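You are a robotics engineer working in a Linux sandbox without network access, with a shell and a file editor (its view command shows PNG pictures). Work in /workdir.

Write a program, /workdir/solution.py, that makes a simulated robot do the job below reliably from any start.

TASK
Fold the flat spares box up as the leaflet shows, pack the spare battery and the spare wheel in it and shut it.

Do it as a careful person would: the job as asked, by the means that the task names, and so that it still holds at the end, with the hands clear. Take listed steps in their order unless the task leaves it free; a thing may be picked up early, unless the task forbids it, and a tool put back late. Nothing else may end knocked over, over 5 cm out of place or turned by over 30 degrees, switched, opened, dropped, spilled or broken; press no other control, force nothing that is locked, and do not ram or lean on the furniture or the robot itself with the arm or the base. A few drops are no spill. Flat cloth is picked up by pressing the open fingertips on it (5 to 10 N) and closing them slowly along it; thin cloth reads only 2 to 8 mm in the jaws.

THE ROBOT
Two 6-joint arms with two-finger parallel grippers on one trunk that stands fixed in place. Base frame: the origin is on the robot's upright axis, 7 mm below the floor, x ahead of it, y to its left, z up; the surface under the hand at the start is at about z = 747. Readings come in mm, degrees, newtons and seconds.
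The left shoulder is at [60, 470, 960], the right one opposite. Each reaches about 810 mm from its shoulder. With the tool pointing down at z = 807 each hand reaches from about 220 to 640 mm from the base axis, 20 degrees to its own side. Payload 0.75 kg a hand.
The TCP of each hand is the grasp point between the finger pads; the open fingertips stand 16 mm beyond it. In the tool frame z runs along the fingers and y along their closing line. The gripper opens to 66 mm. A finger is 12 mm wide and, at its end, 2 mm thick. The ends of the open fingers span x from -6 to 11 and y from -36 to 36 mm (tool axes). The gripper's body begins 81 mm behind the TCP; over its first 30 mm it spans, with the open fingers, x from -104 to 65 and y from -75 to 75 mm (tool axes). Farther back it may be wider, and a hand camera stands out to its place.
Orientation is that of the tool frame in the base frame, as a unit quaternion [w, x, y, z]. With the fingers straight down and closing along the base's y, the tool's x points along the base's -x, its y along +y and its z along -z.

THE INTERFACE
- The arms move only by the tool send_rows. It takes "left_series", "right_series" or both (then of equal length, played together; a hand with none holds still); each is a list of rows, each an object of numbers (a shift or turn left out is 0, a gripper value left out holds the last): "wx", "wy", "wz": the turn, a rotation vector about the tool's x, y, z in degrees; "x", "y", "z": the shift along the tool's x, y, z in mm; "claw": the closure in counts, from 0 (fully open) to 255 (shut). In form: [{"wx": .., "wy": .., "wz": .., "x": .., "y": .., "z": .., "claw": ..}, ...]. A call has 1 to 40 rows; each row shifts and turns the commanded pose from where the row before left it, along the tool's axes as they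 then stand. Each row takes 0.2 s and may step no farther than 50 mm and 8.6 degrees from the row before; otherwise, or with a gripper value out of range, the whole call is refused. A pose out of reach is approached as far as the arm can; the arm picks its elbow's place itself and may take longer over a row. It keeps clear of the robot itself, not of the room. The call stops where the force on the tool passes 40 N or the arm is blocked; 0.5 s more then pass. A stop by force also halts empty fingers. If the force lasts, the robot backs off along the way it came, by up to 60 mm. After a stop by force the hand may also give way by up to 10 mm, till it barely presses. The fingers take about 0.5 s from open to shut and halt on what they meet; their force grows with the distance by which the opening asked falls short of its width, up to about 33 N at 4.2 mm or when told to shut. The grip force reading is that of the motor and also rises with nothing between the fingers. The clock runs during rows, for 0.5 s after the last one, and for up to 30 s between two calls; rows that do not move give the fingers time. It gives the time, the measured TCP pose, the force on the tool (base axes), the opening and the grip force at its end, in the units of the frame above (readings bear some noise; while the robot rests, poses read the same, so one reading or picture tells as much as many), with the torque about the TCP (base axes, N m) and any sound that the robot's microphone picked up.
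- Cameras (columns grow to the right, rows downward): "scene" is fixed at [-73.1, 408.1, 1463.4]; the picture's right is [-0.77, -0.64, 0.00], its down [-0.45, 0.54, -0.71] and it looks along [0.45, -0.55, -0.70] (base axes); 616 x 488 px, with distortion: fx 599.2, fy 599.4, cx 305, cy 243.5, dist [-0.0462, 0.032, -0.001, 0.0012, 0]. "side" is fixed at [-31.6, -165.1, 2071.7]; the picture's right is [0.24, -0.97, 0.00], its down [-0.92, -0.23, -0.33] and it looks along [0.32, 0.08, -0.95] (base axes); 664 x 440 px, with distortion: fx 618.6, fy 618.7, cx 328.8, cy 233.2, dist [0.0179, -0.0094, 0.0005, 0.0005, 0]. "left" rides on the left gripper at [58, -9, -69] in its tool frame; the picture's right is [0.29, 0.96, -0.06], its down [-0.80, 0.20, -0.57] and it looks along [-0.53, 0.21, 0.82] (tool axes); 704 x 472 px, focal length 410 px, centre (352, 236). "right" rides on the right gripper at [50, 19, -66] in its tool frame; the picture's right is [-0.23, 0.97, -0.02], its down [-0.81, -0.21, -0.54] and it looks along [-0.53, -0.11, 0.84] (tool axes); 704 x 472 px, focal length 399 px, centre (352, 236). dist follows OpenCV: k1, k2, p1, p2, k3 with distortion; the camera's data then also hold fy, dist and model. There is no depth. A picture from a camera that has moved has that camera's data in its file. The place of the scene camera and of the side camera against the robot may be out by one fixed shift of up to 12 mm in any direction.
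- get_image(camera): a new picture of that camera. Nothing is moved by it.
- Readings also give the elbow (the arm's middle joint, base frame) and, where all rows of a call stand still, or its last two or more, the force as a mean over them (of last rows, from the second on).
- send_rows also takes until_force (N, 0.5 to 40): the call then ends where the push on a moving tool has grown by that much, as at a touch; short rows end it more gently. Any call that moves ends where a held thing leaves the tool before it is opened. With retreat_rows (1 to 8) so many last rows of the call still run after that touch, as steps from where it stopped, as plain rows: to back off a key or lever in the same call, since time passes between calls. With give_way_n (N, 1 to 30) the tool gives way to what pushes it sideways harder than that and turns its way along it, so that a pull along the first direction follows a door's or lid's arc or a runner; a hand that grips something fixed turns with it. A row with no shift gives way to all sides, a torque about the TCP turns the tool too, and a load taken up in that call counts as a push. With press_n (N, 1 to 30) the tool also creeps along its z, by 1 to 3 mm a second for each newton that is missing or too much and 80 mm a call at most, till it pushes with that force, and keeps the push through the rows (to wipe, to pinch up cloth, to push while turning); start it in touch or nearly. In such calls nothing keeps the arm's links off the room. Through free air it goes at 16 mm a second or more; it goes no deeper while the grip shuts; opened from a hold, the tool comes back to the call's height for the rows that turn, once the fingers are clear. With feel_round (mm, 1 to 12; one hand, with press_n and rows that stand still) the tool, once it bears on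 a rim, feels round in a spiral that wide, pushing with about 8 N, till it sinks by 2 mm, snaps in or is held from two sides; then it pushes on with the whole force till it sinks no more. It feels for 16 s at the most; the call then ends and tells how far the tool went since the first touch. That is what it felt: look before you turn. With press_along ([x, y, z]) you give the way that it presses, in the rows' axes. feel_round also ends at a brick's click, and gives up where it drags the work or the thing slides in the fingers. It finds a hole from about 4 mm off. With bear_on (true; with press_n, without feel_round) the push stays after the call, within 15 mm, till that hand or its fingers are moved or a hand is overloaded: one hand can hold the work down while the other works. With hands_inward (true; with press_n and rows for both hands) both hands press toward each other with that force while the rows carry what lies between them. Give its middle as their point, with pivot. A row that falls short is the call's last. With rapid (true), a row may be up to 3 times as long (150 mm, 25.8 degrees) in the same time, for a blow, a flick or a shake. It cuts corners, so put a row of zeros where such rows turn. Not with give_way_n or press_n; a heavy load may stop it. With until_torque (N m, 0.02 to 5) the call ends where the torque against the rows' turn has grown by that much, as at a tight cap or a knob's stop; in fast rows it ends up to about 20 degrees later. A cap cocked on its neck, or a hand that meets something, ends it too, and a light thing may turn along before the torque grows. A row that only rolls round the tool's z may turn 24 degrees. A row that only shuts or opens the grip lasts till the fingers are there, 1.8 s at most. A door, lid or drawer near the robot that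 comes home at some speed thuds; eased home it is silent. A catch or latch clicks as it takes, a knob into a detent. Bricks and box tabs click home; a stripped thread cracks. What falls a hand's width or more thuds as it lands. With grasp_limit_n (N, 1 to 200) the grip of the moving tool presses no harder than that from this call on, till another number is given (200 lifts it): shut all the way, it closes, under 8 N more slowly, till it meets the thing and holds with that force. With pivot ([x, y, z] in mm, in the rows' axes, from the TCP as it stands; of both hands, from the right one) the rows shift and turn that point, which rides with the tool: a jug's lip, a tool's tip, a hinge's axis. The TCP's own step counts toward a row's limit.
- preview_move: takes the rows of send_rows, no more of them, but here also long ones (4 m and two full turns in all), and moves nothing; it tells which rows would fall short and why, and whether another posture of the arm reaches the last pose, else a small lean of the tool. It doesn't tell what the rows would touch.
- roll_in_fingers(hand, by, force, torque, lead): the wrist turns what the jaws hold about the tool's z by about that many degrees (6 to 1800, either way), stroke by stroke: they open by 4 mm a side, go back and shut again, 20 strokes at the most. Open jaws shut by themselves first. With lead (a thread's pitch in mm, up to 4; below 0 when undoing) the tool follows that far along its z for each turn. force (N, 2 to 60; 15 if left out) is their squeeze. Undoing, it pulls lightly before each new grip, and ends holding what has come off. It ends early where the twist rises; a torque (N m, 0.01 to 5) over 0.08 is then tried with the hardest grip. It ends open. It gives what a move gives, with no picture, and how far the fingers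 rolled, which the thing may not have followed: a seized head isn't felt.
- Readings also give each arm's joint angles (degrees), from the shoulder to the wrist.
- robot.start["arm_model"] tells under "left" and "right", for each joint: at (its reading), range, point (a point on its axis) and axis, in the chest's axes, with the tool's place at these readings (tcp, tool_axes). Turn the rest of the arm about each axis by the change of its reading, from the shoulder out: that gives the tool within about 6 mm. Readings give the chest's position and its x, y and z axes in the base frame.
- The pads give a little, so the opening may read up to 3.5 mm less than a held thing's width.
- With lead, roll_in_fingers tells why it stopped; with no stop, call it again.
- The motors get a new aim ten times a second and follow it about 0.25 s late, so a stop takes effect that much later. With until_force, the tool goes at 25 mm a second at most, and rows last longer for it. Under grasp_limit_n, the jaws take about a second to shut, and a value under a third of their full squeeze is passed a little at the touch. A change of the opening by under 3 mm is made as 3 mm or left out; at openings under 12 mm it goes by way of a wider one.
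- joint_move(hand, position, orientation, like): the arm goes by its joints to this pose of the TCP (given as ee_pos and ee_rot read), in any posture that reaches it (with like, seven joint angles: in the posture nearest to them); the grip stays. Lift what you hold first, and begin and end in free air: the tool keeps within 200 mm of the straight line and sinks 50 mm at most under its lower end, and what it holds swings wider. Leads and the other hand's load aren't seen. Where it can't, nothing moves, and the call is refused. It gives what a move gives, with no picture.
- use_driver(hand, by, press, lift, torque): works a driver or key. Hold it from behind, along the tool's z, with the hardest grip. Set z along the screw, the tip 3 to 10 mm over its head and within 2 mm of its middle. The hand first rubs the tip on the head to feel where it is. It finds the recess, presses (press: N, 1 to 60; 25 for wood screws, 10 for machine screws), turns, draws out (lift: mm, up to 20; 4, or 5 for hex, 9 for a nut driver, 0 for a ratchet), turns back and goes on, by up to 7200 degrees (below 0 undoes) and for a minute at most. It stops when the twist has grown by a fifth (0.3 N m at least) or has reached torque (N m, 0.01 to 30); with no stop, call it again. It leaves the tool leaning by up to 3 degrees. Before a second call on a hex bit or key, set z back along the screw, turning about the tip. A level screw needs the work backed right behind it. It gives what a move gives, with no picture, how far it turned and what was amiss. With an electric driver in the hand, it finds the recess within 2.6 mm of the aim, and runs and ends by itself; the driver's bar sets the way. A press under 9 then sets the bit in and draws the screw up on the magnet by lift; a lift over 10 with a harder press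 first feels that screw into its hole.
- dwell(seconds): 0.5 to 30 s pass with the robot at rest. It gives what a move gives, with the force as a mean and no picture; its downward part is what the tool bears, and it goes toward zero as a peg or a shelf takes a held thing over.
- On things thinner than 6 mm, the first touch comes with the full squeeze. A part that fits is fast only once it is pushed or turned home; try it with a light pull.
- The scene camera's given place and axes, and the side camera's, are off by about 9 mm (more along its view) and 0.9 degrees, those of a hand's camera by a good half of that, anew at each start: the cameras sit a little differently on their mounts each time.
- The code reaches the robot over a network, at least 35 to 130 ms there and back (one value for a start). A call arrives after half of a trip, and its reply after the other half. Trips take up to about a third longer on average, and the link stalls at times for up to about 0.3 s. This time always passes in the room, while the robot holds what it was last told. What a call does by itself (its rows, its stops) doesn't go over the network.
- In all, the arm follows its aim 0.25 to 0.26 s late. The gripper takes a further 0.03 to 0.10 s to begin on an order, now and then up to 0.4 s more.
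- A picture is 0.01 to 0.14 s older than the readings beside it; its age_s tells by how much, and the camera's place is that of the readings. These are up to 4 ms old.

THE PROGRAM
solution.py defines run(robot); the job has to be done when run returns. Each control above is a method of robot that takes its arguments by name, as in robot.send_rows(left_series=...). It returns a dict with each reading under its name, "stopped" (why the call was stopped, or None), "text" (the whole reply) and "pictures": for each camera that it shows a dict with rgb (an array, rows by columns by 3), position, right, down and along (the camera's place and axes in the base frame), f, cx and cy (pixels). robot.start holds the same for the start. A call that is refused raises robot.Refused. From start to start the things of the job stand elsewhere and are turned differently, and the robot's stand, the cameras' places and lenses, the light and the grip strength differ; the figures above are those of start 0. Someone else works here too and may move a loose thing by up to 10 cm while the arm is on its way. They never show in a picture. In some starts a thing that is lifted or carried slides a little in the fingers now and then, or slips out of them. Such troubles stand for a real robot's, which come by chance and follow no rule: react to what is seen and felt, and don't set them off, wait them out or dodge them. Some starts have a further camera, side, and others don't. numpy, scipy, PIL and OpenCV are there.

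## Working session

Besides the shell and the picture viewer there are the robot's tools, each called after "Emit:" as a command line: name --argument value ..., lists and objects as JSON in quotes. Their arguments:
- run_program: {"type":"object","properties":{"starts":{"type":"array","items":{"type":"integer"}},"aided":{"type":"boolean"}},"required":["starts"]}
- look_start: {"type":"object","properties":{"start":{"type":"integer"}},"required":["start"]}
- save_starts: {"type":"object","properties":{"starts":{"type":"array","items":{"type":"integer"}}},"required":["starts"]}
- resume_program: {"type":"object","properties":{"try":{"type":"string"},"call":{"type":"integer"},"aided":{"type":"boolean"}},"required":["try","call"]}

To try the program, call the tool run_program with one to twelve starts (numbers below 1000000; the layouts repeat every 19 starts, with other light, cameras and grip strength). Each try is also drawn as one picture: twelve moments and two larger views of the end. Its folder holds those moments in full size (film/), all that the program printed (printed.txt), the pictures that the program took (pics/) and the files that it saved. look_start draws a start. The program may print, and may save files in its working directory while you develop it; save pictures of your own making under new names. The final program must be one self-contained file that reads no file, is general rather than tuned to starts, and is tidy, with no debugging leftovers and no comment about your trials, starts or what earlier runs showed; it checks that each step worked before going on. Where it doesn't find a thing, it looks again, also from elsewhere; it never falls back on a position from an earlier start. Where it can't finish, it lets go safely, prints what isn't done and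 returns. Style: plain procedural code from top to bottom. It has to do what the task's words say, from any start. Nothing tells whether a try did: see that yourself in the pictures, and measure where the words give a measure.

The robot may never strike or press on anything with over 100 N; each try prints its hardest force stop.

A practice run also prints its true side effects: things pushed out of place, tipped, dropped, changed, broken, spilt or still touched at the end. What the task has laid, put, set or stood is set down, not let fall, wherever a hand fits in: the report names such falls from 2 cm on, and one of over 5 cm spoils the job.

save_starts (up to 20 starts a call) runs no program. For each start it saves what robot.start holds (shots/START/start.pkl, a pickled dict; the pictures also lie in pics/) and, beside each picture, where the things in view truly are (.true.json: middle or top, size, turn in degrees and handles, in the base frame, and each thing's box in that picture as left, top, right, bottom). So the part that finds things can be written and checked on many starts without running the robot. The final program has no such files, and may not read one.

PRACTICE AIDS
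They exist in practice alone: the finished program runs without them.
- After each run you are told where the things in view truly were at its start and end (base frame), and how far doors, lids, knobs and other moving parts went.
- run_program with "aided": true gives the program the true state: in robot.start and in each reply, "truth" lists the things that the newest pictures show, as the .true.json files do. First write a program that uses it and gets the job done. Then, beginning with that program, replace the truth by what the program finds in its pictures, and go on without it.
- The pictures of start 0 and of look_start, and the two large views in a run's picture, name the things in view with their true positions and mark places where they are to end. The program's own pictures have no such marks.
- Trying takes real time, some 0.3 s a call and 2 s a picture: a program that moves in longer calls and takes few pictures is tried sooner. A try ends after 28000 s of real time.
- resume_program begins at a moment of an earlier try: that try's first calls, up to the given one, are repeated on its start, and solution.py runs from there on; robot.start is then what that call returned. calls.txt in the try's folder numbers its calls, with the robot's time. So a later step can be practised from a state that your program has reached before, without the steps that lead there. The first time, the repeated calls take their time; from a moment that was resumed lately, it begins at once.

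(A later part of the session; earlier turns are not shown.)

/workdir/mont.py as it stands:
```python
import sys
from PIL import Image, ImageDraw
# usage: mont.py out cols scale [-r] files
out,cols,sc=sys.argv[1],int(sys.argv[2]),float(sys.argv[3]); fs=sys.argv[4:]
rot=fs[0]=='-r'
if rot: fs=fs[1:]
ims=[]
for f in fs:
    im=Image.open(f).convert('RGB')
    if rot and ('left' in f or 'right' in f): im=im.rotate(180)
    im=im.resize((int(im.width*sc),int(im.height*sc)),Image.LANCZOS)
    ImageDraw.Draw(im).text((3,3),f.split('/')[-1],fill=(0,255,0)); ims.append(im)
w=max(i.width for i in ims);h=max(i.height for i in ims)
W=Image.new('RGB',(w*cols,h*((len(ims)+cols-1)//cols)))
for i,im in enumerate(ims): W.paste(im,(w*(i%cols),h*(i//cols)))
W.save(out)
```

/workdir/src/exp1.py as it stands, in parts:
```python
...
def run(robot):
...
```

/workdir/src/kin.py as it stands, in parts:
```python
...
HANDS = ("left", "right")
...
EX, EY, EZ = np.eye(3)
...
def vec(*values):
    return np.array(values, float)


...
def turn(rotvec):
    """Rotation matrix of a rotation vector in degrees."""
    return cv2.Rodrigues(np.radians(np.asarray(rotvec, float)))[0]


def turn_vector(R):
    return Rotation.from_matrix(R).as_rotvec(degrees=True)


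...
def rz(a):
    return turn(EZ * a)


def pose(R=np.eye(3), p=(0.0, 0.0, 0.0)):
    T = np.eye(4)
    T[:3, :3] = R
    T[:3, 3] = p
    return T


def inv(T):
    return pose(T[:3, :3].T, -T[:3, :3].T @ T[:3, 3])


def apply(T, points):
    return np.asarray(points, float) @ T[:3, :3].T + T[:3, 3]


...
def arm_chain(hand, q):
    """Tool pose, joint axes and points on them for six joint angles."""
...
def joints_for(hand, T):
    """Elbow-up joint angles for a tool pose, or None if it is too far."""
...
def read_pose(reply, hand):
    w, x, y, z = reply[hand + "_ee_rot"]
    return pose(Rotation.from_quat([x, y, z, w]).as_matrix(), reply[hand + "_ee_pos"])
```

```bash
cd /workdir; ls runs; cat runs/*start10/printed.txt | head -40
```

```text
002_start0
003_start10
003_start4
GO left [ 350.  450. 1050.] err [-2.4  1.5 -3.4] [-0.8  0.4  0.4  0.8  0.4 -0.9] [8.7, -1.1, 3.4] None 66.0
GO right [356. -23. 973.] err [ 0.7 -2.2  3.3] [-0.3 -0.5  0.2  0.1 -0.  -0.4] [-7.5, -13.3, -3.9] None 66.0
GO right [ 348. -514.  989.] err [-4.   5.1  0.2] [ 0.1 -0.6  0.9  1.  -0.  -0. ] [-9.3, 3.0, -3.1] None 66.0
GO right [ 404. -571.  868.] err [-3.5  5.   0.4] [ 0.1 -0.2  0.5  0.8  0.5 -0.3] [-8.3, 3.5, 1.7] None 66.0
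GO right [ 322. -245.  944.] err [-1.7 -3.2  3.6] [-0.2 -1.1  0.8  0.  -0.2 -0.6] [-7.4, -6.7, -2.8] None 66.0
GO right [ 382. -314.  960.] err [-1.2  1.2 -0.6] [ 0.1  0.1  0.2  0.3 -0.1 -0.3] [8.1, 2.8, 0.3] None 66.0
GO right [ 357. -111.  904.] err [-1.4 -0.6  4.9] [ 0.  -0.7  0.4  0.3  0.1 -0.4] [-12.0, -13.8, -2.2] None 66.0
GO right [ 433. -218.  919.] err [ -2.1   2.8 -12.4] [ 0.2  1.9 -0.8  0.5  0.3  0.2] [11.6, 13.3, -0.9] None 66.0
GO right [ 354. -287.  864.] err [ 0.3  1.1 -2.7] [-0.   0.8 -0.6  0.6  0.4 -1.2] [7.6, 5.9, -1.3] None 66.0
GO right [ 302. -110.  969.] err [-0.4 -0.2  0.5] [ 0.1 -0.1  0.2 -0.1 -0.1 -0.1] [-9.0, -9.6, -3.0] None 66.0
GO right [ 362. -271. 1006.] err [-0.2  1.3 -3.2] [-0.1  1.  -0.4  0.6  0.6 -0.4] [8.2, 3.7, 1.8] None 66.0
GO right [ 316. -485.  862.] err [-0.2  4.6  1.6] [ 0.2 -0.5  0.4  1.2 -0.1 -1. ] [1.8, 0.1, 4.1] None 66.0
GO right [ 377. -212.  876.] err [-0.8 -2.4  3.5] [-0.2 -0.8  0.7  0.1 -0.1 -0.5] [-11.2, -7.3, 0.5] None 66.0
GO right [ 345. -227.  888.] err [ 1.4  0.7 -7.1] [-0.1  1.6 -0.8  0.3  0.3  0.2] [11.0, 7.6, -2.3] None 66.0
GO right [ 436. -395.  964.] err [ 0.9  1.4 -0.6] [-0.1  0.4 -0.5  0.6  0.1 -0. ] [-14.2, -2.7, -2.4] None 66.0
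GO right [ 293. -232.  881.] err [-1.7  2.8 -3.9] [ 0.4  1.2 -0.7  0.3  0.5  0. ] [7.5, 7.7, -1.3] None 66.0
GO right [ 356. -162.  987.] err [ -1.8  -4.1 -10.8] [-0.4  0.6  1.1  0.6 -0.5 -0.7] [-1.7, -2.6, -5.2] None 66.0
GO right [ 341. -154.  867.] err [-1.  -2.2  2.8] [-0.3 -0.8  0.8  0.3 -0.4 -0.2] [-5.8, -7.1, 0.4] None 66.0
GO right [ 411. -324. 1018.] err [ 0.2  1.3 -4.7] [ 0.2  0.8 -0.2  0.   0.1  0.2] [8.3, 7.3, 2.4] None 66.0
GO right [ 382. -157.  928.] err [ 0.8 -0.1  1.1] [-0.  -0.1 -0.1  0.  -0.1 -0.5] [4.5, 3.0, 3.0] None 66.0
GO right [ 411. -269.  864.] err [-0.7  0.9 -2.9] [-0.1  0.6 -0.2  0.5 -0.1 -0.7] [5.8, 4.0, 0.0] None 66.0
GO right [ 320. -219.  866.] err [-0.5 -0.5  1.9] [ 0.1 -0.7  0.6 -0.1 -0.5 -0.5] [-7.7, -7.2, -0.8] None 66.0
GO right [ 357. -227.  901.] err [ 0.9  0.9 -8.1] [-0.1  1.6 -0.7  0.   0.2 -0.1] [7.7, 8.6, -1.3] None 66.0
GO right [ 410. -268.  902.] err [ 1.5  0.2 -2.3] [-0.1  0.9 -0.7  0.3  0.5 -0.7] [7.5, 2.8, 1.7] None 66.0
GO right [307. -28. 880.] err [-1.5  0.8  1.8] [ 0.2 -0.2 -0.1 -0.2 -0.  -0.2] [-10.3, -19.1, -3.0] None 66.0
GO right [ 330. -330.  900.] err [-0.3  1.  -3. ] [-0.   0.7 -0.2  0.4 -0.1 -0.5] [8.3, 4.4, -0.4] None 66.0
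GO right [ 330. -330.  900.] err [-0.3  1.  -3. ] [-0.   0.7 -0.2  0.4 -0.1 -0.5] [9.2, 5.1, -0.7] None 66.0
GO right [ 330. -330.  900.] err [ 0.   1.1 -3. ] [-0.   0.7 -0.2  0.4 -0.2 -0.5] [7.7, 5.0, -0.5] None 50.0
GO right [ 330. -330.  900.] err [ 0.2  1.2 -3. ] [-0.   0.7 -0.2  0.4 -0.3 -0.5] [7.3, 4.0, 0.2] None 35.0
GO right [ 330. -330.  900.] err [-0.1  0.9 -3. ] [-0.1  0.7 -0.2  0.4 -0.1 -0.6] [6.4, 4.1, -0.4] None 19.0
GO right [ 330. -330.  900.] err [ 0.1  1.1 -3. ] [-0.1  0.7 -0.2  0.4 -0.2 -0.6] [7.8, 4.1, 0.0] None 10.0
GO right [ 330. -330.  900.] err [ 0.2  1.1 -3.1] [-0.1  0.7 -0.2  0.4 -0.3 -0.6] [8.2, 4.3, -1.7] None 0.0
GO right [ 330. -330.  900.] err [ 0.2  1.1 -3.1] [-0.1  0.7 -0.2  0.4 -0.3 -0.7] [8.0, 5.8, -0.8] None 66.0
GO right [ 350. -450. 1050.] err [-1.   0.7 -8.6] [-0.3  0.8  0.9  0.7 -0.4 -0.5] [-0.1, 0.2, -6.0] None 66.0
GO left [ 378. -155.  931.] err [ 0.8 -0.8  4.8] [-0.   0.6 -2.   0.1  1.2 -0. ] [-9.6, 19.1, -3.0] None 66.0
GO left [404.  47. 871.] err [-0.9 -0.9  4.9] [ 0.  -0.8  0.7  0.4 -0.2 -0. ] [-16.8, 14.1, 0.5] None 66.0
GO left [368. -11. 980.] err [ -0.8   1.2 -19.7] [-0.1  2.1  0.2  0.3  0.4  0.2] [1.3, -0.8, -4.6] None 66.0
GO left [296. -47. 971.] err [ -1.5  -0.5 -15.1] [ 0.   1.5  0.1  0.3 -0.2 -0.2] [9.1, -13.1, -0.6] None 66.0
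GO left [357.  84. 942.] err [-2.8 -1.1 -9.8] [ 0.1  1.3 -0.4  0.4  0.4 -0.1] [7.3, -11.1, 0.0] None 66.0
GO left [366.  85. 940.] err [-2.1  0.5  5.7] [ 0.1 -0.9  0.4  0.1 -0.  -0.7] [-2.9, 1.7, 1.0] None 66.0
```

```bash
cd /workdir; ls runs/003_start10/pics/*.png | sed -n '5,28p' | xargs python3 mont.py pics/a.png 6 0.42; python3 -c "
from PIL import Image
im=Image.open('runs/002_start0/pics/023_right.png')
W=Image.new('RGB',(1500,750))
W.paste(im.crop((400,0,650,250)).resize((750,750),Image.NEAREST),(0,0))
W.paste(im.crop((30,0,280,250)).resize((750,750),Image.NEAREST),(750,0))
W.save('pics/b.png')"
```

```text
(no output)
```

View /workdir/pics/a.png

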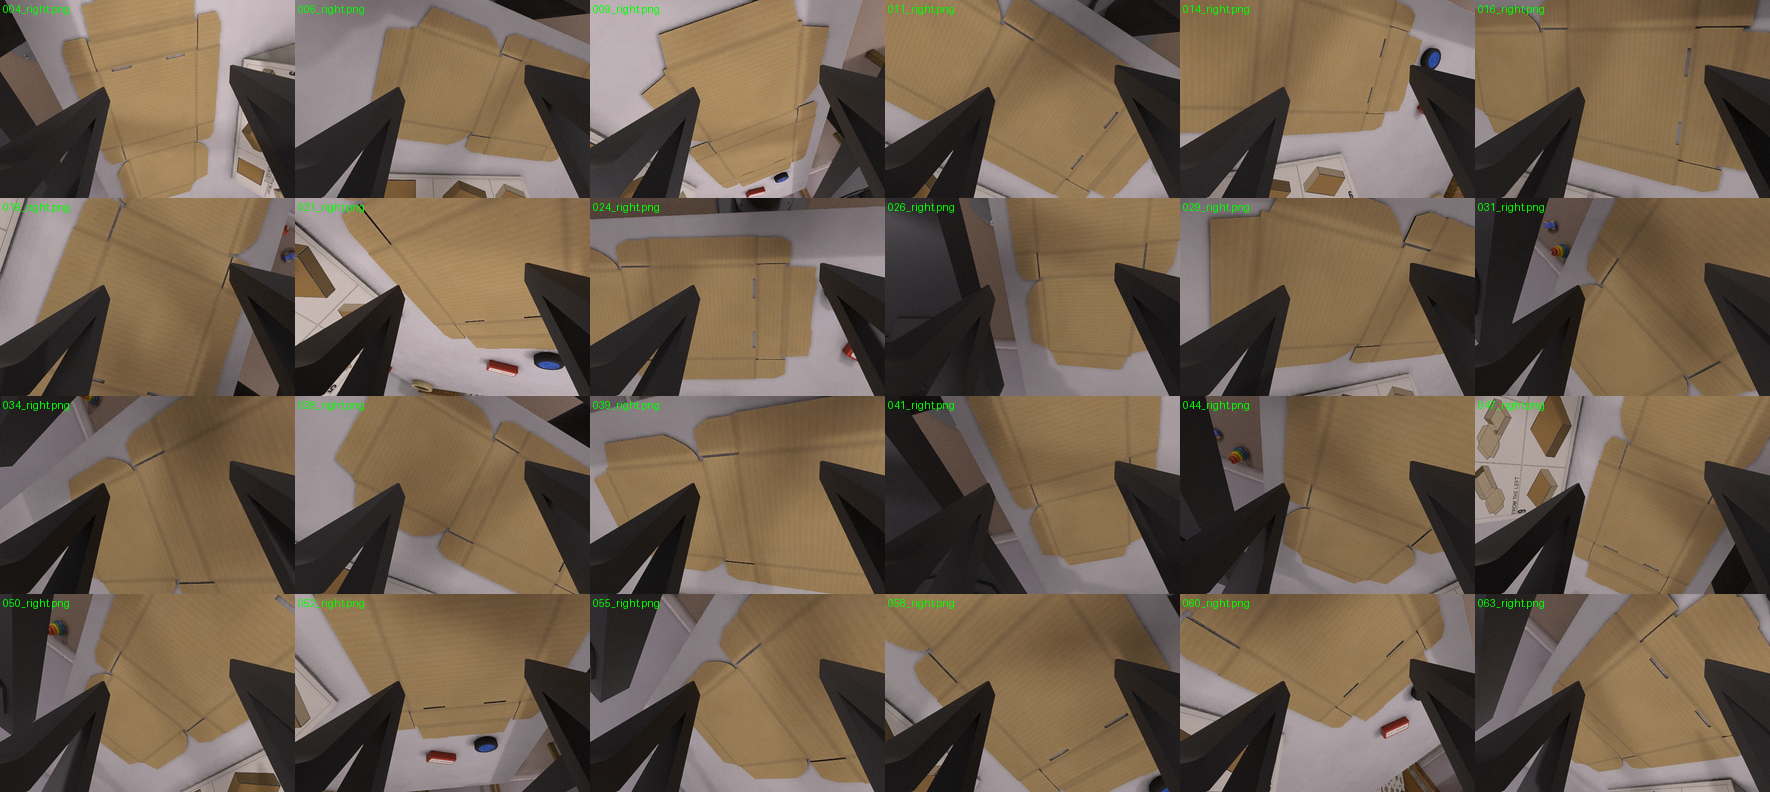

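View /workdir/pics/b.png

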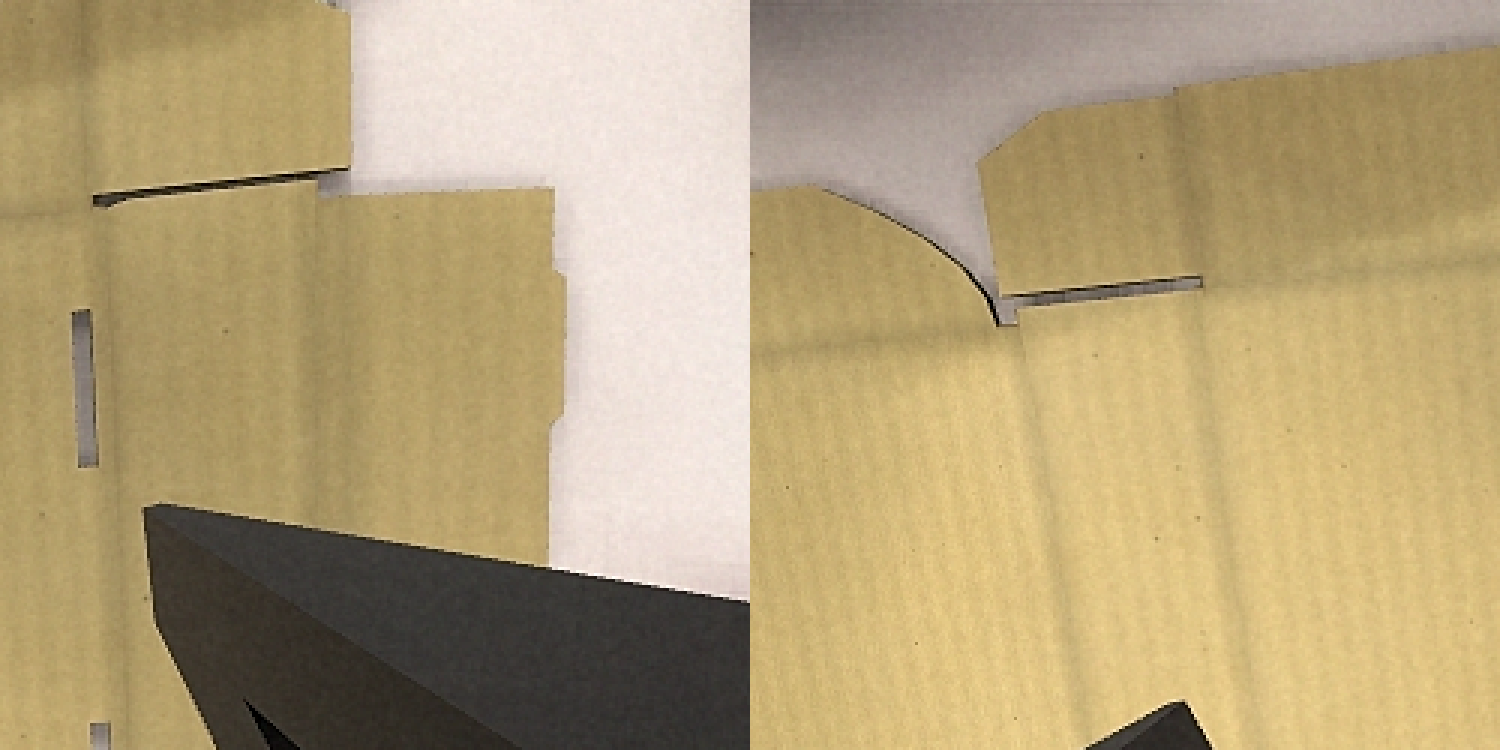

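```bash
cd /workdir; cat > fit0.py <<'E'
import sys,pickle; sys.path.insert(0,'src')
from kin import *
from scipy.optimize import least_squares
from scipy.ndimage import map_coordinates
np.set_printoptions(suppress=True,linewidth=200,precision=2)
HALF=np.array([(30,196.5),(32,199.3),(58,199.3),(60,196.5),(88.5,196.5),(88.5,144.6),(91.5,144.6),(91.5,96),(94.5,96),(94.5,151.5),(128,151.5),(138,138),(138,93),(139.5,93),(139.5,-93),(138,-93),(138,-133),(128,-147),(94.5,-147),(94.5,-96),(91.5,-96),(91.5,-144.6),(87,-144.6),(87,-149),(100,-154),(112,-167),(120,-181),(124.8,-195),(124.8,-310),(90,-322),(87,-322),(87,-328),(83,-328),(72,-366.5)],float)
SLOT=np.array([(30,87),(30,92),(63,92),(63,87)],float)
def loops(H,Sl):
    m=np.array([-1,1.])
    return [np.vstack([H,(H*m)[::-1]]),Sl[::-1],Sl*m]
def samples(H,Sl,step=3):
    P=[];N=[];I=[]
    for li,L in enumerate(loops(H,Sl)):
        for i,(a,b) in enumerate(zip(L,np.roll(L,-1,0))):
            l=np.linalg.norm(b-a)
            if l<2: continue
            n=max(1,int(l/step))
            for t in (np.arange(n)+.5)/n:
                P.append([*(a+(b-a)*t),3.]);N.append([-(b-a)[1]/l,(b-a)[0]/l,0]);I.append((li,i,t))
    return np.array(P),np.array(N),I
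def campose(c):
    R=np.array([c['right'],c['down'],c['along']]).T;u,_,v=np.linalg.svd(R)
    return pose(u@v,c['position'])
def proj(c,C,P):
    Q=apply(inv(C),P);z=np.maximum(Q[:,2],1)
    return np.c_[Q[:,0]/z*c['f']+c['cx']-.5,Q[:,1]/z*c['f']+c['cy']-.5]
def yellow(rgb):
    a=rgb.astype(np.float32); return (a[...,0]+a[...,1])/2-a[...,2]
def fit(c,C0,H,Sl,fingers,coarse=True):
    P,N,I=samples(H,Sl); rgb=c['rgb'];h,w=rgb.shape[:2]
    a=cv2.GaussianBlur(rgb.astype(np.float32),(0,0),1.0)
    ch=yellow(a)/(a.sum(2)/3+10)
    t,_=cv2.threshold(np.clip((ch[~fingers]+.3)*200,0,255).astype(np.uint8),0,255,cv2.THRESH_OTSU);t=t/200-.3
    m=(ch>t).astype(np.uint8)
    sd=cv2.distanceTransform(1-m,cv2.DIST_L2,5)-cv2.distanceTransform(m,cv2.DIST_L2,5)
    def mk(x): return C0@pose(turn(x[:3]),x[3:])
    def vis(u): 
        ok=(u[:,0]>6)&(u[:,0]<w-7)&(u[:,1]>6)&(u[:,1]<h-7)
        ok[ok]&=~fingers[u[ok,1].astype(int),u[ok,0].astype(int)];return ok
    x=np.zeros(6)
    if coarse:
        best=None
        for a0 in np.arange(-8,8.1,1):
          for a1 in np.arange(-8,8.1,1):
            for a2 in(-4,0,4):
                y=np.array([a0,a1,a2,0,0,0.]);u=proj(c,mk(y),P[::2]-N[::2]*4);v=proj(c,mk(y),P[::2]+N[::2]*4);ok=vis(u)&vis(v)
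                s=(m[u[ok,1].astype(int),u[ok,0].astype(int)].astype(float)-m[v[ok,1].astype(int),v[ok,0].astype(int)]).sum()
                if best is None or s>best[0]: best=(s,y)
        x=best[1]
    tb=np.median(a[(m==0)&~fingers&(a.sum(2)>250)],0)
    Y=yellow(cv2.GaussianBlur(rgb.astype(np.float32),(0,0),.7)/tb*150)
    for rad in ((20,14,10,6,4,3,3) if coarse else (4,3,3)):
        u=proj(c,mk(x),P);tg=proj(c,mk(x),P+np.c_[N[:,1],-N[:,0],N[:,2]])-u
        n=np.c_[-tg[:,1],tg[:,0]];n/=np.linalg.norm(n,axis=1)[:,None]+1e-9
        n*=np.sign(((proj(c,mk(x),P+N)-u)*n).sum(1))[:,None]
        s=np.arange(-rad,rad+.1,.5);q=u[:,None]+n[:,None]*s[None,:,None]
        pr=map_coordinates(Y,[q[...,1],q[...,0]],order=1,mode='nearest');g=pr[:,:-2]-pr[:,2:]
        k=np.clip(g.argmax(1),1,g.shape[1]-2);r=np.arange(len(k))
        off=s[k+1]+.25*np.clip((g[r,k+1]-g[r,k-1])/(2*g[r,k]-g[r,k-1]-g[r,k+1]+1e-6),-1,1)
        ok=vis(u)&(g[r,k]>10);tgt=u+n*off[:,None]
        f=lambda x:np.r_[((proj(c,mk(x),P[ok])-tgt[ok])*n[ok]).sum(1),x/np.array([10,10,10,30,30,30])]
        x=least_squares(f,x,loss='cauchy',f_scale=rad/5).x
    res=f(x)[:-6]
    return mk(x),res,(np.where(ok)[0],tgt[ok],n[ok]),vis(u).sum()
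def load(run):
    log=pickle.load(open(run+'/log.pkl','rb'));s=int(run.split('start')[1])%19
    c,a=pickle.load(open('truthgeo.pkl','rb'))[1][s]
    z={10:733.8,4:742.2}[s]
    B=pose(rz(np.degrees(a)),[*c,z]);out=[]
    for h in HANDS:
        L=[e for e in log if e[0]==h][:24]
        mx=np.max([e[2]['pictures'][h]['rgb'].astype(float).mean(2) for e in L],0)
        fingers=cv2.dilate((mx<100).astype(np.uint8),np.ones((11,11)))>0
        out+=[(h,e[1],e[2]['pictures'][h],fingers) for e in L]
    return B,out
if __name__=='__main__':
    D={}
    for run in('runs/003_start10','runs/003_start4'):
        B,L=load(run);acc=[]
        for h,r,c,fg in L:
            C0=inv(B)@campose(c);C,res,_,nv=fit(c,C0,HALF,SLOT,fg)
            D.setdefault(run,[]).append(C)
            print(h[0],len(res),nv,np.median(abs(res)).round(2),end=' | ')
            if np.median(abs(res))<1.5 and len(res)>.6*nv:
                X,Yy=np.meshgrid(np.arange(-150,150,1/3),np.arange(-380,210,1/3),indexing='ij')
                u=proj(c,C,np.c_[X.ravel(),Yy.ravel(),X.ravel()*0+3]).reshape(*X.shape,2).astype(np.float32)
                im=cv2.remap(c['rgb'],u,None,cv2.INTER_LINEAR).astype(np.float32);wt=cv2.remap((~fg).astype(np.float32),u,None,cv2.INTER_NEAREST)
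                wt*=(C[2,3]/np.sqrt((X-C[0,3])**2+(Yy-C[1,3])**2+C[2,3]**2))**10
                acc=[im*wt[...,None],wt] if not acc else [acc[0]+im*wt[...,None],acc[1]+wt]
        im=(acc[0]/(acc[1][...,None]+1e-9)).astype(np.uint8)
        for p in np.vstack(loops(HALF,SLOT)): cv2.circle(im,(int((p[1]+380)*3),int((p[0]+150)*3)),2,(0,0,255),-1)
        cv2.imwrite('pics/a.png',im[...,::-1])
    pickle.dump(D,open('cams0.pkl','wb'))
E
python3 fit0.py
```

```text
l 247 292 0.2 | l 341 383 0.32 | l 536 589 0.41 | l 305 352 0.42 | l 503 608 0.38 | l 491 559 0.36 | l 492 591 0.36 | l 347 407 0.32 | l 417 482 0.4 | l 334 415 0.43 | l 328 358 0.44 | l 230 349 0.35 | l 407 445 0.3 | l 369 405 0.41 | l 239 301 0.27 | l 427 496 0.4 | l 376 427 0.26 | l 329 354 0.33 | l 272 323 0.28 | l 268 354 0.3 | l 260 288 0.38 | l 303 391 0.29 | l 303 374 0.29 | l 383 552 0.27 | r 419 568 0.54 | r 376 464 0.32 | r 375 669 0.26 | r 262 319 0.51 | r 206 322 0.33 | r 262 366 0.35 | r 179 243 0.2 | r 190 289 0.2 | r 366 466 0.36 | r 262 293 0.31 | r 288 356 0.38 | r 174 177 0.18 | r 184 208 0.37 | r 274 371 0.22 | r 262 340 0.36 | r 307 322 0.3 | r 304 348 0.34 | r 217 376 0.32 | r 309 327 0.32 | r 171 299 0.15 | r 271 298 0.4 | r 182 263 0.3 | r 237 356 0.24 | r 369 428 0.34 | l 217 333 0.29 | l 132 248 0.27 | l 249 322 0.33 | l 112 279 0.24 | l 165 262 0.27 | l 274 505 0.37 | l 143 246 0.2 | l 181 480 0.27 | l 191 297 0.29 | l 210 325 0.32 | l 193 296 0.34 | l 311 611 0.35 | l 181 308 0.27 | l 199 397 0.24 | l 189 231 0.53 | l 172 260 0.26 | l 157 341 0.33 | l 153 277 0.28 | l 238 533 0.34 | l 241 472 0.43 | l 209 415 0.41 | l 230 327 0.27 | l 188 270 0.29 | l 132 278 0.18 | r 349 480 0.33 | r 206 329 0.29 | r 164 296 0.29 | r 271 408 0.24 | r 194 347 0.24 | r 368 470 0.37 | r 155 334 0.22 | r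 211 230 0.42 | r 182 252 0.37 | r 144 301 0.25 | r 209 310 0.28 | r 278 420 0.34 | r 206 281 0.38 | r 164 286 0.26 | r 162 368 0.47 | r 206 287 0.19 | r 158 304 0.46 | r 225 334 0.33 | r 157 297 0.19 | r 131 167 0.28 | r 168 271 0.3 | r 99 234 0.17 | r 165 331 0.37 | r 204 321 0.34 | 
```

View /workdir/pics/a.png

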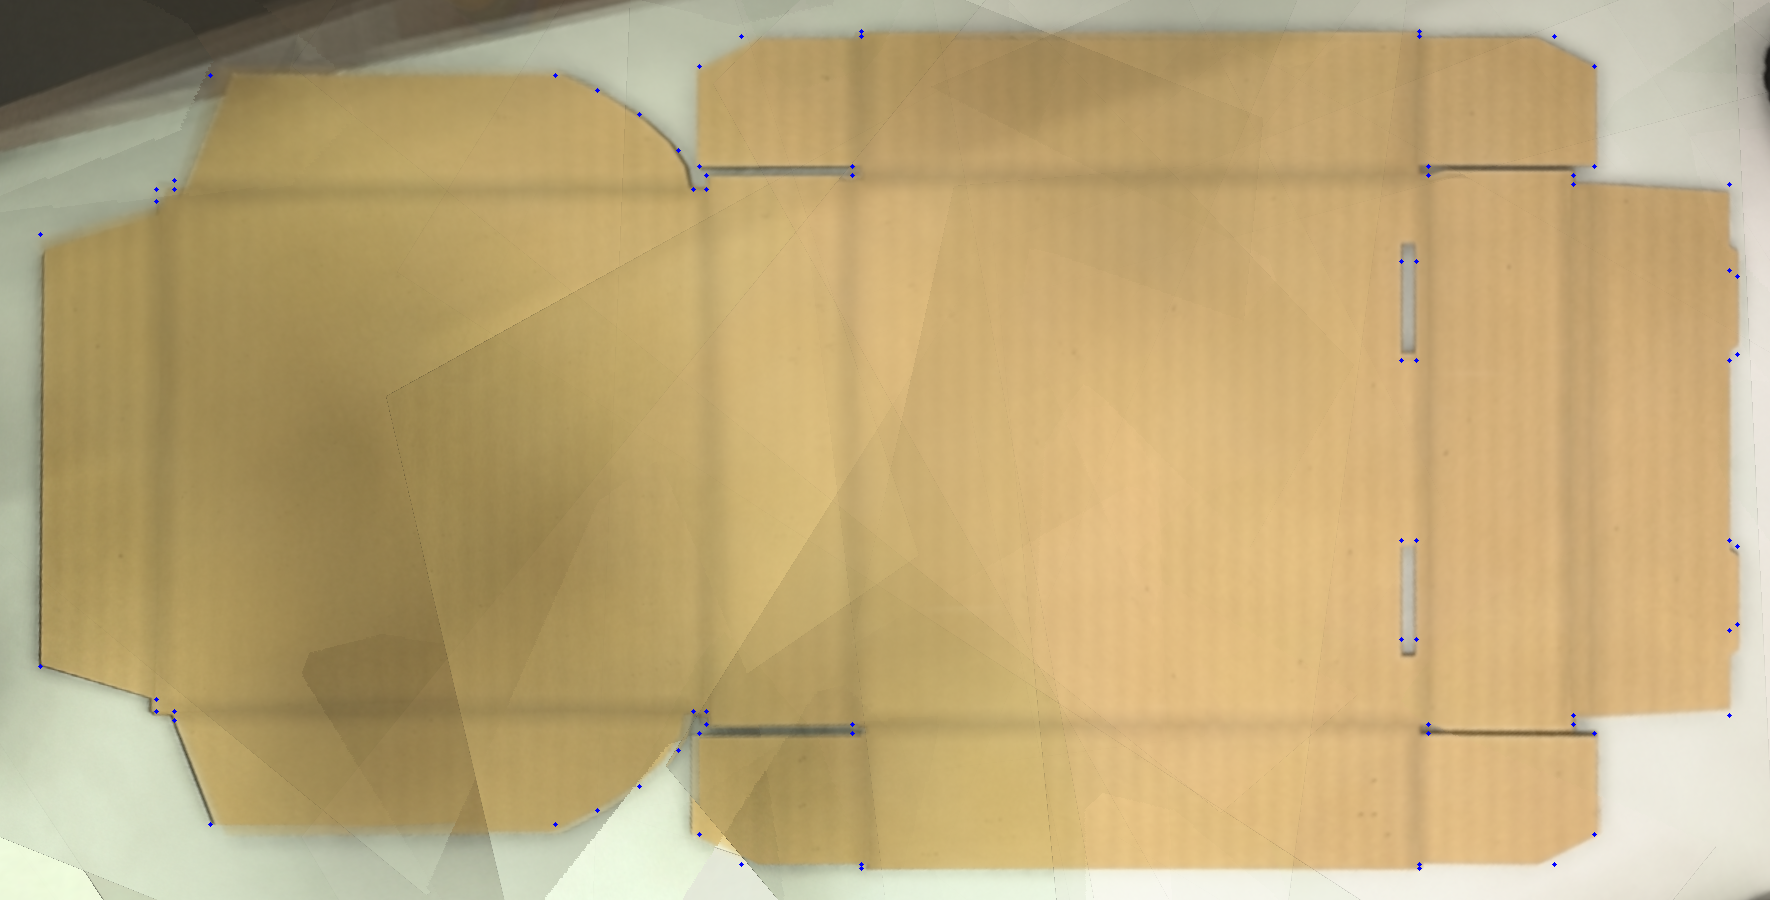

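```bash
cd /workdir; cat > fit1.py <<'E'
from fit0 import *
from scipy.sparse import lil_matrix
H0=np.array([(33,196.8),(35,199.4),(66,199.4),(68,196.8),(86.3,196.8),(89,151.3),(89,144.6),(93,144.6),(93,101),(91.5,96.5),(94.5,96),(94.5,152),(128,152),(138,133),(138,93),(139.5,93),(139.5,-93),(138,-93),(138,-126),(127,-147.5),(94.5,-147.5),(94.5,-96),(91.5,-96),(91.5,-144.6),(87,-144.6),(87,-149),(95,-150.5),(103,-156),(110,-164),(118,-177),(125.5,-193),(125.5,-307),(87,-322),(87,-328),(83,-328),(71,-366.5)],float)
S0=np.array([(32,87),(32,92),(68.5,92),(68.5,87)],float)
H,Sl=H0.copy(),S0.copy()
D=pickle.load(open('cams0.pkl','rb'));ims=[]
for run in D:
    B,L=load(run)
    for (h,r,c,fg),C in zip(L,D[run]): ims.append([c,C,fg,run,h,r,B])
for it in range(3):
    P,N,I=samples(H,Sl);I=np.array(I);obs=[]
    for e in ims:
        C,res,o,nv=fit(e[0],e[1],H,Sl,e[2],coarse=False);e[1]=C;obs.append(o)
    def pts(v):
        Ls=loops(v[:-8].reshape(-1,2),v[-8:].reshape(-1,2));out=np.zeros((len(I),3))+3
        for li,L in enumerate(Ls):
            m=I[:,0]==li;i=I[m,1].astype(int);out[m,:2]=L[i]+(np.roll(L,-1,0)[i]-L[i])*I[m,2:3]
        return out
    v=np.r_[H.ravel(),Sl.ravel()];v0=np.r_[H0.ravel(),S0.ravel()]
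    P=pts(v);dP=np.array([pts(v+np.eye(len(v))[k])-P for k in range(len(v))])
    pw=np.ones(len(v))*3;pw[[30,32]]=1e4
    A=np.diag(pw);b=-pw*(v-v0);allr=[]
    for e,(idx,tgt,n) in zip(ims,obs):
        f=lambda C,P:((proj(e[0],C,P)-tgt)*n).sum(1)
        r=f(e[1],P[idx]);allr+=list(r)
        Jc=np.array([(f(e[1]@pose(turn(d[:3]),d[3:]),P[idx])-r)/.01 for d in np.eye(6)*.01]).T
        Jp=np.array([(f(e[1],P[idx]+d)-r)/.01 for d in np.eye(3)*.01]).T
        Jv=(dP[:,idx]*Jp[None]).sum(2).T
        w=1/(1+(r/.4)**2)
        Hc=np.linalg.inv(Jc.T@(Jc*w[:,None])+np.eye(6)*1e-3);W=Jv.T@(Jc*w[:,None])
        A+=Jv.T@(Jv*w[:,None])-W@Hc@W.T;b+=-Jv.T@(w*r)+W@Hc@Jc.T@(w*r)
    v=v+np.linalg.solve(A,b);H=v[:-8].reshape(-1,2);Sl=v[-8:].reshape(-1,2)
    print(np.median(np.abs(allr)))
print(H.round(1).tolist(),Sl.round(1).tolist())
out=[]
P,N,I=samples(H,Sl)
for e in ims:
    C,res,o,nv=fit(e[0],e[1],H,Sl,e[2],coarse=False)
    c={k:v for k,v in e[0].items() if k!='rgb'}
    out.append(dict(run=e[3],h=e[4],r=e[5],B=e[6],C=C,c=c,P=P[o[0]],tgt=o[1],n=o[2],res=res))
pickle.dump(out,open('cams1.pkl','wb'))
E
python3 fit1.py
cat > fit2.py <<'E'
from fit0 import *
D=pickle.load(open('cams1.pkl','rb'))
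for run in('runs/003_start10','runs/003_start4'):
  for h in HANDS:
    L=[d for d in D if d['run']==run and d['h']==h]
    print(run,h)
    for d in L[:12]:
        T=read_pose(d['r'],h);M=inv(T)@campose(d['c']);Tt=d['B']@d['C']@inv(M)
        q=joints_for(h,T);qt=joints_for(h,Tt)
        print(q.round(0),(Tt[:3,3]-T[:3,3]).round(1),turn_vector(T[:3,:3].T@Tt[:3,:3]).round(1),None if qt is None else (qt-q).round(1),np.median(abs(d['res'])).round(2))
E
python3 fit2.py
```

```text
0.27652883985507026
0.1168693895639772
0.09552077322856076
[[32.8, 197.5], [34.8, 200.5], [65.9, 200.5], [67.9, 197.5], [85.8, 197.4], [88.7, 151.3], [88.7, 145.6], [93.0, 145.6], [93.0, 101.1], [91.2, 96.6], [94.8, 96.0], [94.8, 153.2], [127.6, 153.1], [137.6, 133.0], [137.5, 93.0], [139.5, 93.0], [139.5, -93.1], [137.5, -93.1], [137.7, -128.2], [127.6, -148.6], [94.7, -148.7], [94.6, -96.0], [91.5, -96.0], [91.6, -145.1], [87.7, -145.2], [87.4, -150.3], [94.4, -152.0], [102.2, -157.0], [109.6, -164.7], [118.0, -177.1], [127.0, -194.6], [126.9, -305.6], [87.5, -321.2], [87.3, -328.1], [82.3, -327.9], [70.4, -367.4]] [[32.1, 87.8], [32.1, 92.3], [68.6, 92.3], [68.6, 87.8]]
runs/003_start10 left
[ 61.  59.  26.   9.  60. 154.] [ 2.9  5.7 -3.2] [-0.4  0.4 -3.3] [-0.7 -2.8  6.2  1.4 -3.5  1.5] 0.07
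[ 38.  62.  33.  39. 104. -10.] [ -0.9 -11.    2.6] [ 1.  -1.5 -2.3] [ 0.5  0.7 -1.6  1.5 -1.   3.6] 0.08
[46. 49. 39. 33. 94. 40.] [ 4.6 -8.2  0.1] [ 1.3 -0.5 -2.5] [ 0.   2.1 -3.7  0.7  0.1  3.5] 0.09
[60. 29. 72. 21. 59. 90.] [ 7.8 -2.3 -0.1] [ 0.7  0.3 -3.3] [-0.7  0.8 -1.1  0.6 -0.2  2.5] 0.1
[ 54.  21.  87.  -4.  62. -40.] [ -8.  -10.3  -0.6] [ 0.3 -1.7 -3.4] [ 1.   0.   0.2  1.2 -1.3  3.8] 0.1
[36. 31. 77. 42. 82.  1.] [  4.3 -10.3   2.5] [ 1.2 -1.3 -2.6] [ 0.4  0.8 -1.5  1.2 -1.1  3.2] 0.11
[43. 56. 26. 35. 98. 33.] [ 3.9 -8.5  0.8] [ 1.3 -0.7 -2.5] [ 0.1  4.2 -8.1  1.   1.8  4.9] 0.08
[ 37.  51.  52.  25.  90. -49.] [ -5.4 -10.7   3.5] [ 0.3 -2.  -2.6] [ 0.7 -0.7  1.   1.8 -1.7  3.1] 0.09
[56. 44. 55. 24. 78. 19.] [  2.3 -11.2   2.1] [ 1.3 -0.9 -2.9] [ 0.2  1.6 -3.   0.8 -0.1  3.5] 0.08
[64. 50. 47. -9. 73. -3.] [ -4.1 -11.6  -0.2] [ 1.1 -1.3 -3.3] [ 0.5  1.5 -2.7  1.1  0.   3.2] 0.09
[47. 40. 70. 43. 63. 61.] [ 8.6 -3.9 -1.5] [ 1.1  0.  -3. ] [-0.4  1.2 -1.7  0.5 -0.3  2.8] 0.08
[ 50.  48.  51.  23.  54. 157.] [ 0.2  5.9 -4.2] [-0.5  0.4 -3.3] [-0.6 -1.2  3.2  1.8 -1.9  1.1] 0.1
runs/003_start10 right
[ 61.  28.  68. -15.  73. 153.] [ 0.9 -2.2  0.4] [ 1.  -0.2 -2.2] [-0.5  0.1 -0.5  1.   0.9 -3.1] 0.11
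[-12.   4. 103.   6.  97. -42.] [1.  1.5 3.3] [-1.6 -0.6 -2.6] [-0.6  0.4 -0.8  1.4  1.1 -2.9] 0.1
[ -19.   23.   99.    6.   79. -109.] [0.8 0.8 2.5] [-0.2 -1.6 -2.3] [-0.5  0.3 -0.7  1.2  1.2 -2.9] 0.12
[38. 13. 97.  4. 89. -3.] [-1.3 -0.   2.7] [-1.4  0.4 -2.4] [-0.6 -0.1 -0.3  1.2  0.8 -2.9] 0.1
[ 12.  12. 100.  27.  86. -20.] [0.1 0.2 4.8] [-1.4 -0.3 -2.3] [-0.6 -0.2 -0.3  1.3  0.9 -2.7] 0.09
[ 48.  45.  53.   5. 108.  42.] [ 0.1 -0.3  2.4] [-0.7  1.1 -2.8] [-0.5  0.2 -0.6  1.1  0.8 -2.8] 0.12
[ 46.  42.  64. -27. 103. -77.] [-0.9 -2.3  1.3] [-1.1 -1.1 -2.8] [-0.6  0.1 -0.5  1.   1.  -3.2] 0.11
[ 33.   2. 132.  -5.  28. -37.] [-1.2 -3.2  0.2] [-0.8  0.1 -1.4] [-0.8 -0.3  0.1  1.8  0.7 -3.7] 0.09
[48. 24. 77. 18. 92. 39.] [-0.1 -0.5  3.3] [-0.8  1.  -2.4] [-0.5 -0.  -0.3  1.1  0.7 -2.8] 0.1
[ 25.   1. 101.  16.  78. 110.] [1.4 0.6 2.9] [ 0.6  0.9 -2.2] [-0.6  0.4 -0.8  1.   0.9 -2.8] 0.1
[-15.   5. 128.  18.  64. -54.] [1.3 1.5 3.6] [-1.3 -0.8 -1.9] [-0.6  0.  -0.5  1.2  1.2 -2.8] 0.14
[32. 35. 79. 14. 94. 77.] [1.4 1.2 3.1] [-0.   1.3 -2.5] [-0.4  0.3 -0.9  1.   1.  -2.7] 0.11
runs/003_start4 left
[ 48.   6. 112.  41.  37.  44.] [ 1.5 -9.4 -6.5] [-1.5 -0.6  3.8] [ 1.3  2.2 -2.3 -3.1 -0.1 -0.3] 0.08
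[ 41.  54.  38.  30. 100.  19.] [ -3.8  -8.1 -10.9] [-3.  -0.4  1. ] [ 1.8  2.1 -3.  -2.6  0.4  0.4] 0.09
[ 55.  28.  74.   5.  44. 171.] [ 2.4 -2.2 -9.1] [ 1.9 -0.4  3.8] [ 0.7  1.1 -0.2 -3.3 -0.9 -0.9] 0.08
[ 56.  34.  70.  15.  42. 143.] [ 2.7 -3.7 -9.7] [ 1.3 -1.1  3.8] [ 0.6  1.5 -1.1 -3.  -0.5 -1.1] 0.09
[ 56.  54.  30.  14.  83. 126.] [  4.6  -2.3 -11.1] [ 1.7 -2.5  2.1] [ 0.7  2.2 -2.6 -3.2  0.3 -0.9] 0.09
[ 56.  15. 107. -19.  40. -31.] [-2.9 -8.8 -7.4] [-1.3  0.8  4. ] [ 1.8  1.7 -0.5 -3.7 -0.6  0.8] 0.08
[ 60.  46.  54. -22.  79. -34.] [-1.5 -5.3 -5.5] [-2.2  1.6  2.3] [ 1.3  1.4 -0.9 -2.9  0.1 -0.3] 0.07
[ 29.  52.  50.  33. 103. -23.] [-8.1 -7.1 -9.3] [-2.6  1.9  0.8] [ 2.   0.3  0.4 -2.5 -0.9 -0.2] 0.09
[39. 34. 62. 33. 90. 29.] [ -1.   -8.2 -10.9] [-2.8 -0.8  1.5] [ 1.7  2.  -2.3 -2.7  0.1  0.1] 0.08
[63. 46. 36. 17. 81. 82.] [  3.6  -7.3 -10.4] [-0.4 -2.7  2.2] [ 0.9  3.3 -4.7 -3.1  1.1 -0.5] 0.07
[50. 19. 87. 24. 58. 79.] [ 4.  -6.2 -9.8] [-0.7 -2.3  3.2] [ 1.1  2.  -1.9 -3.1 -0.3 -0.7] 0.07
[ 43.  11.  99.  -2.  58. -51.] [-3.2 -5.5 -8.4] [-1.3  2.   3.3] [ 2.1  0.9  0.5 -3.3 -1.1  0.6] 0.07
runs/003_start4 right
[ 65.  53.  21. -15.  95. 151.] [-3.9  5.7  4.3] [-0.9 -1.1  0.7] None 0.1
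[ -5.   6. 123.  12.  70. -98.] [ 3.6 -8.3  0.4] [-0.8  1.1 -0.3] [-0.7  1.  -1.5 -1.6  1.2 -0.3] 0.09
[49. 26. 76.  7. 97.  8.] [-0.3 -7.4  5.2] [ 1.3 -0.3  0.4] [-0.  -1.5  1.2 -1.3  0.1  0.2] 0.11
[ 22.  17.  92.  29.  85. -10.] [-4.1 -8.  -0.2] [1.1 0.5 0. ] [-0.3 -1.   1.2 -1.3  0.3 -0.2] 0.1
[ 45.   9. 121. -10.  34. -21.] [ 2.5 -5.9  2.9] [ 0.2  0.2 -0.9] [-0.9 -0.7  0.3  0.1  0.4 -1.9] 0.11
[ 52.  53.  22.  21. 114.  52.] [-5.  -5.7  3.8] [ 0.9 -1.1  0.8] [ 0.5 -4.8  8.1 -1.9 -3.3 -0.5] 0.1
[ 45.   5.  95.  14.  75. 131.] [-3.   5.4  3.9] [-0.8 -1.8 -0.2] [ 1.8  0.6 -1.9 -2.1  1.4  2.3] 0.06
[44. 43. 63. 19. 99. 90.] [-5.6  2.4  5.3] [ 0.3 -2.1  0.3] [ 1.4 -0.6 -0.3 -1.5  0.7  1.6] 0.14
[ 48.  42.  66.  14. 103.  69.] [-4.5 -0.7  7.3] [ 0.7 -1.7  0.4] [ 1.  -1.2  0.6 -1.3  0.5  1.1] 0.11
[ 24.  28.  77.   8. 113. -14.] [ 0.1 -7.4  6.2] [1.3 0.3 0.9] [-0.3 -0.9  0.2 -1.5  0.7  0.2] 0.08
[16. 28. 78. 31. 96. 97.] [-4.3  4.7  5.2] [ 0.  -2.3  0.2] [ 1.5 -0.6 -0.7 -1.7  0.7  1.9] 0.09
[ 59.  21.  73.  -3.  79. 158.] [-1.7  7.3  3.9] [-1.3 -1.2  0. ] [ 1.3  1.6 -3.2 -1.7  2.3  1.5] 0.08
```

```bash
cd /workdir; cat > fit3.py <<'E'
from fit0 import *
D=pickle.load(open('cams1.pkl','rb'))
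def grav(h,q):
    T,ax,pt=arm_chain(h,q)
    ms=[(0.8,pt[1]+.7*(pt[2]-pt[1]),1),(0.8,pt[2]+.55*(pt[3]-pt[2]),2),(0.8,apply(T,(-8,0,-110)),5)]
    return np.array([sum(m*9.81e-3*np.dot(np.cross(p-pt[j],-EZ),ax[j]) for m,p,l in ms if l>=j) for j in range(6)])
def true_tool(h,T,dq,q):
    return arm_chain(h,q+dq)[0]@inv(arm_chain(h,q)[0])@T
for model in ('off','off+grav','off+grav+scale','off+grav+sign'):
 print(model)
 for run in('runs/003_start10','runs/003_start4'):
  for h in HANDS:
    L=[d for d in D if d['run']==run and d['h']==h]
    for d in L:
        d['T']=read_pose(d['r'],h);d['q']=np.delete(d['r'][h+'_joint angles'],2);d['g']=grav(h,d['q']);d['C0']=campose(d['c']);d['M']=inv(d['T'])@d['C0']
    def res(x,raw=False):
        o=[]
        for d in L:
            dq=x[:6]+(x[12:18]*d['g'] if 'grav' in model else 0)+(x[18:24]*np.tanh(d['g']/.1) if 'sign' in model else 0)
            Tt=true_tool(h,d['T'],dq,d['q'])
            C=d['C'].copy()
            if 'scale' in model: C[:3,3]*=1+x[24]/100
            Tm=d['B']@C@inv(pose(turn(x[6:9]),x[9:12])@d['M'])
            E=inv(Tt)@Tm
            pc=vec(-80,0,130)
            o.append(np.r_[Tt[:3,:3]@(apply(E,pc)-pc),turn_vector(E[:3,:3])*3])
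        if raw: return np.array(o)
        return np.r_[np.ravel(o),x*.03]
    x=least_squares(res,np.zeros(25),loss='soft_l1',f_scale=.5).x
    o=res(x,True)
    print(h,'off',x[:6],'cam',x[6:12],'grav',x[13:18],'sgn',x[19:24],x[24:],'rms',np.sqrt(np.median(o**2,0))*1.48)
E
python3 fit3.py
```

```text
off
left off [-0.04 -0.23  0.17  1.01 -0.47  6.36] cam [ 0.17 -0.66  3.67 -7.19 -5.69  2.15] grav [0. 0. 0. 0. 0.] sgn [0. 0. 0. 0. 0.] [0.] rms [0.28 0.65 0.34 0.21 0.64 0.44]
right off [-0.58  0.18 -0.29  1.11  0.69 -4.73] cam [-0.11 -0.13  1.78  0.59  0.89 -1.59] grav [0. 0. 0. 0. 0.] sgn [0. 0. 0. 0. 0.] [0.] rms [0.33 0.48 0.27 0.16 0.18 0.21]
left off [ 1.12  0.24 -0.35 -3.08  0.09  1.21] cam [ 0.28  0.05  1.83 -3.87 -5.49  7.74] grav [0. 0. 0. 0. 0.] sgn [0. 0. 0. 0. 0.] [0.] rms [0.3  0.3  0.36 0.27 0.56 0.21]
right off [ 0.54  0.3  -0.66 -1.43  0.69 -0.5 ] cam [-0.29 -0.43  1.24  7.03 -3.79 -2.31] grav [0. 0. 0. 0. 0.] sgn [0. 0. 0. 0. 0.] [0.] rms [0.56 0.41 0.39 0.47 0.37 0.11]
off+grav
left off [-0.09 -0.83  0.4   1.16 -0.44  3.51] cam [ 0.16 -0.64  0.82 -7.77 -5.27  3.32] grav [ 0.05 -0.02  0.62  0.02 -3.2 ] sgn [0. 0. 0. 0. 0.] [0.] rms [0.34 0.52 0.37 0.37 0.5  0.18]
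right off [-0.57  0.39 -0.32  1.1   0.57 -3.99] cam [-0.09 -0.12  1.03  0.68  0.77 -2.27] grav [-0.02  0.03 -0.52 -0.04 -0.92] sgn [0. 0. 0. 0. 0.] [0.] rms [0.37 0.4  0.21 0.2  0.14 0.09]
left off [ 1.13  0.47 -0.37 -3.11  0.13  0.27] cam [ 0.27  0.03  0.9  -3.86 -5.45  7.37] grav [-0.02 -0.02 -0.2  -0.01  2.06] sgn [0. 0. 0. 0. 0.] [0.] rms [0.25 0.27 0.41 0.37 0.45 0.18]
right off [ 0.53  0.56 -0.43 -1.42  0.75  2.08] cam [-0.3  -0.43 -1.35  6.87 -4.16 -2.26] grav [-0.03 -0.09 -0.02  0.1   1.63] sgn [0. 0. 0. 0. 0.] [0.] rms [0.31 0.44 0.25 0.38 0.28 0.16]
off+grav+scale
left off [-0.08 -0.75  0.28  1.15 -0.44  3.97] cam [ 0.17 -0.64  1.26 -8.08 -5.32  3.84] grav [ 0.04 -0.    0.61  0.03 -3.15] sgn [0. 0. 0. 0. 0.] [-0.23] rms [0.3  0.63 0.37 0.36 0.47 0.18]
right off [-0.58  0.3  -0.14  1.09  0.61 -4.37] cam [-0.09 -0.12  1.4   1.21  0.76 -2.93] grav [-0.01 -0.03 -0.5  -0.01 -0.67] sgn [0. 0. 0. 0. 0.] [0.37] rms [0.32 0.25 0.26 0.19 0.14 0.1 ]
left off [ 1.11  0.43 -0.27 -3.1   0.12 -1.54] cam [ 0.26  0.03 -0.9  -3.5  -5.33  6.53] grav [-0.01 -0.04 -0.2  -0.04  1.58] sgn [0. 0. 0. 0. 0.] [0.31] rms [0.31 0.24 0.43 0.35 0.44 0.17]
right off [ 0.53  0.52 -0.32 -1.43  0.76  0.68] cam [-0.3  -0.43  0.05  7.25 -4.03 -2.63] grav [-0.03 -0.12  0.02  0.08  1.71] sgn [0. 0. 0. 0. 0.] [0.23] rms [0.31 0.29 0.24 0.38 0.29 0.16]
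off+grav+sign
left off [-0.09 -0.4   0.17  1.16 -0.45  5.76] cam [ 0.18 -0.65  3.09 -7.53 -5.66  3.09] grav [ 0.04 -0.    0.97 -0.04 -2.28] sgn [-0.4   0.17 -0.14 -0.01 -0.11] [0.] rms [0.25 0.41 0.34 0.38 0.5  0.16]
right off [-0.57  0.19 -0.16  1.1   0.58 -2.94] cam [-0.09 -0.12 -0.02  0.65  0.75 -2.19] grav [-0.02  0.03 -0.1   0.35 -0.23] sgn [ 0.19 -0.16 -0.09 -0.11 -0.07] [0.] rms [0.21 0.37 0.2  0.24 0.22 0.09]
left off [ 1.13  0.23 -0.18 -3.11  0.14 -1.05] cam [ 0.26  0.03 -0.42 -3.97 -5.31  7.47] grav [-0.02 -0.03 -0.49  0.01 -0.46] sgn [ 0.23 -0.18  0.09  0.    0.32] [0.] rms [0.26 0.2  0.41 0.32 0.43 0.21]
right off [ 0.53  0.28 -0.24 -1.43  0.75  4.14] cam [-0.31 -0.42 -3.41  6.74 -4.39 -2.24] grav [-0.03 -0.07  0.18 -0.18  0.07] sgn [ 0.28 -0.24 -0.04  0.07  0.16] [0.] rms [0.42 0.35 0.24 0.4  0.31 0.16]
```

```bash
cd /workdir; python3 -c "
import pickle,numpy as np,cv2
log=pickle.load(open('runs/003_start4/log.pkl','rb'))
rows=[]
for h in('left','right'):
    L=[e[2]['pictures'][h]['rgb'] for e in log if e[0]==h][24:]
    rows.append(np.hstack([L[0],L[2],L[4]]))
im=np.vstack(rows); im=((im/255.)**.6*255).astype(np.uint8)
cv2.imwrite('pics/a.png',cv2.resize(im[...,::-1],None,fx=.85,fy=.85))
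"
```

```text
(no output)
```

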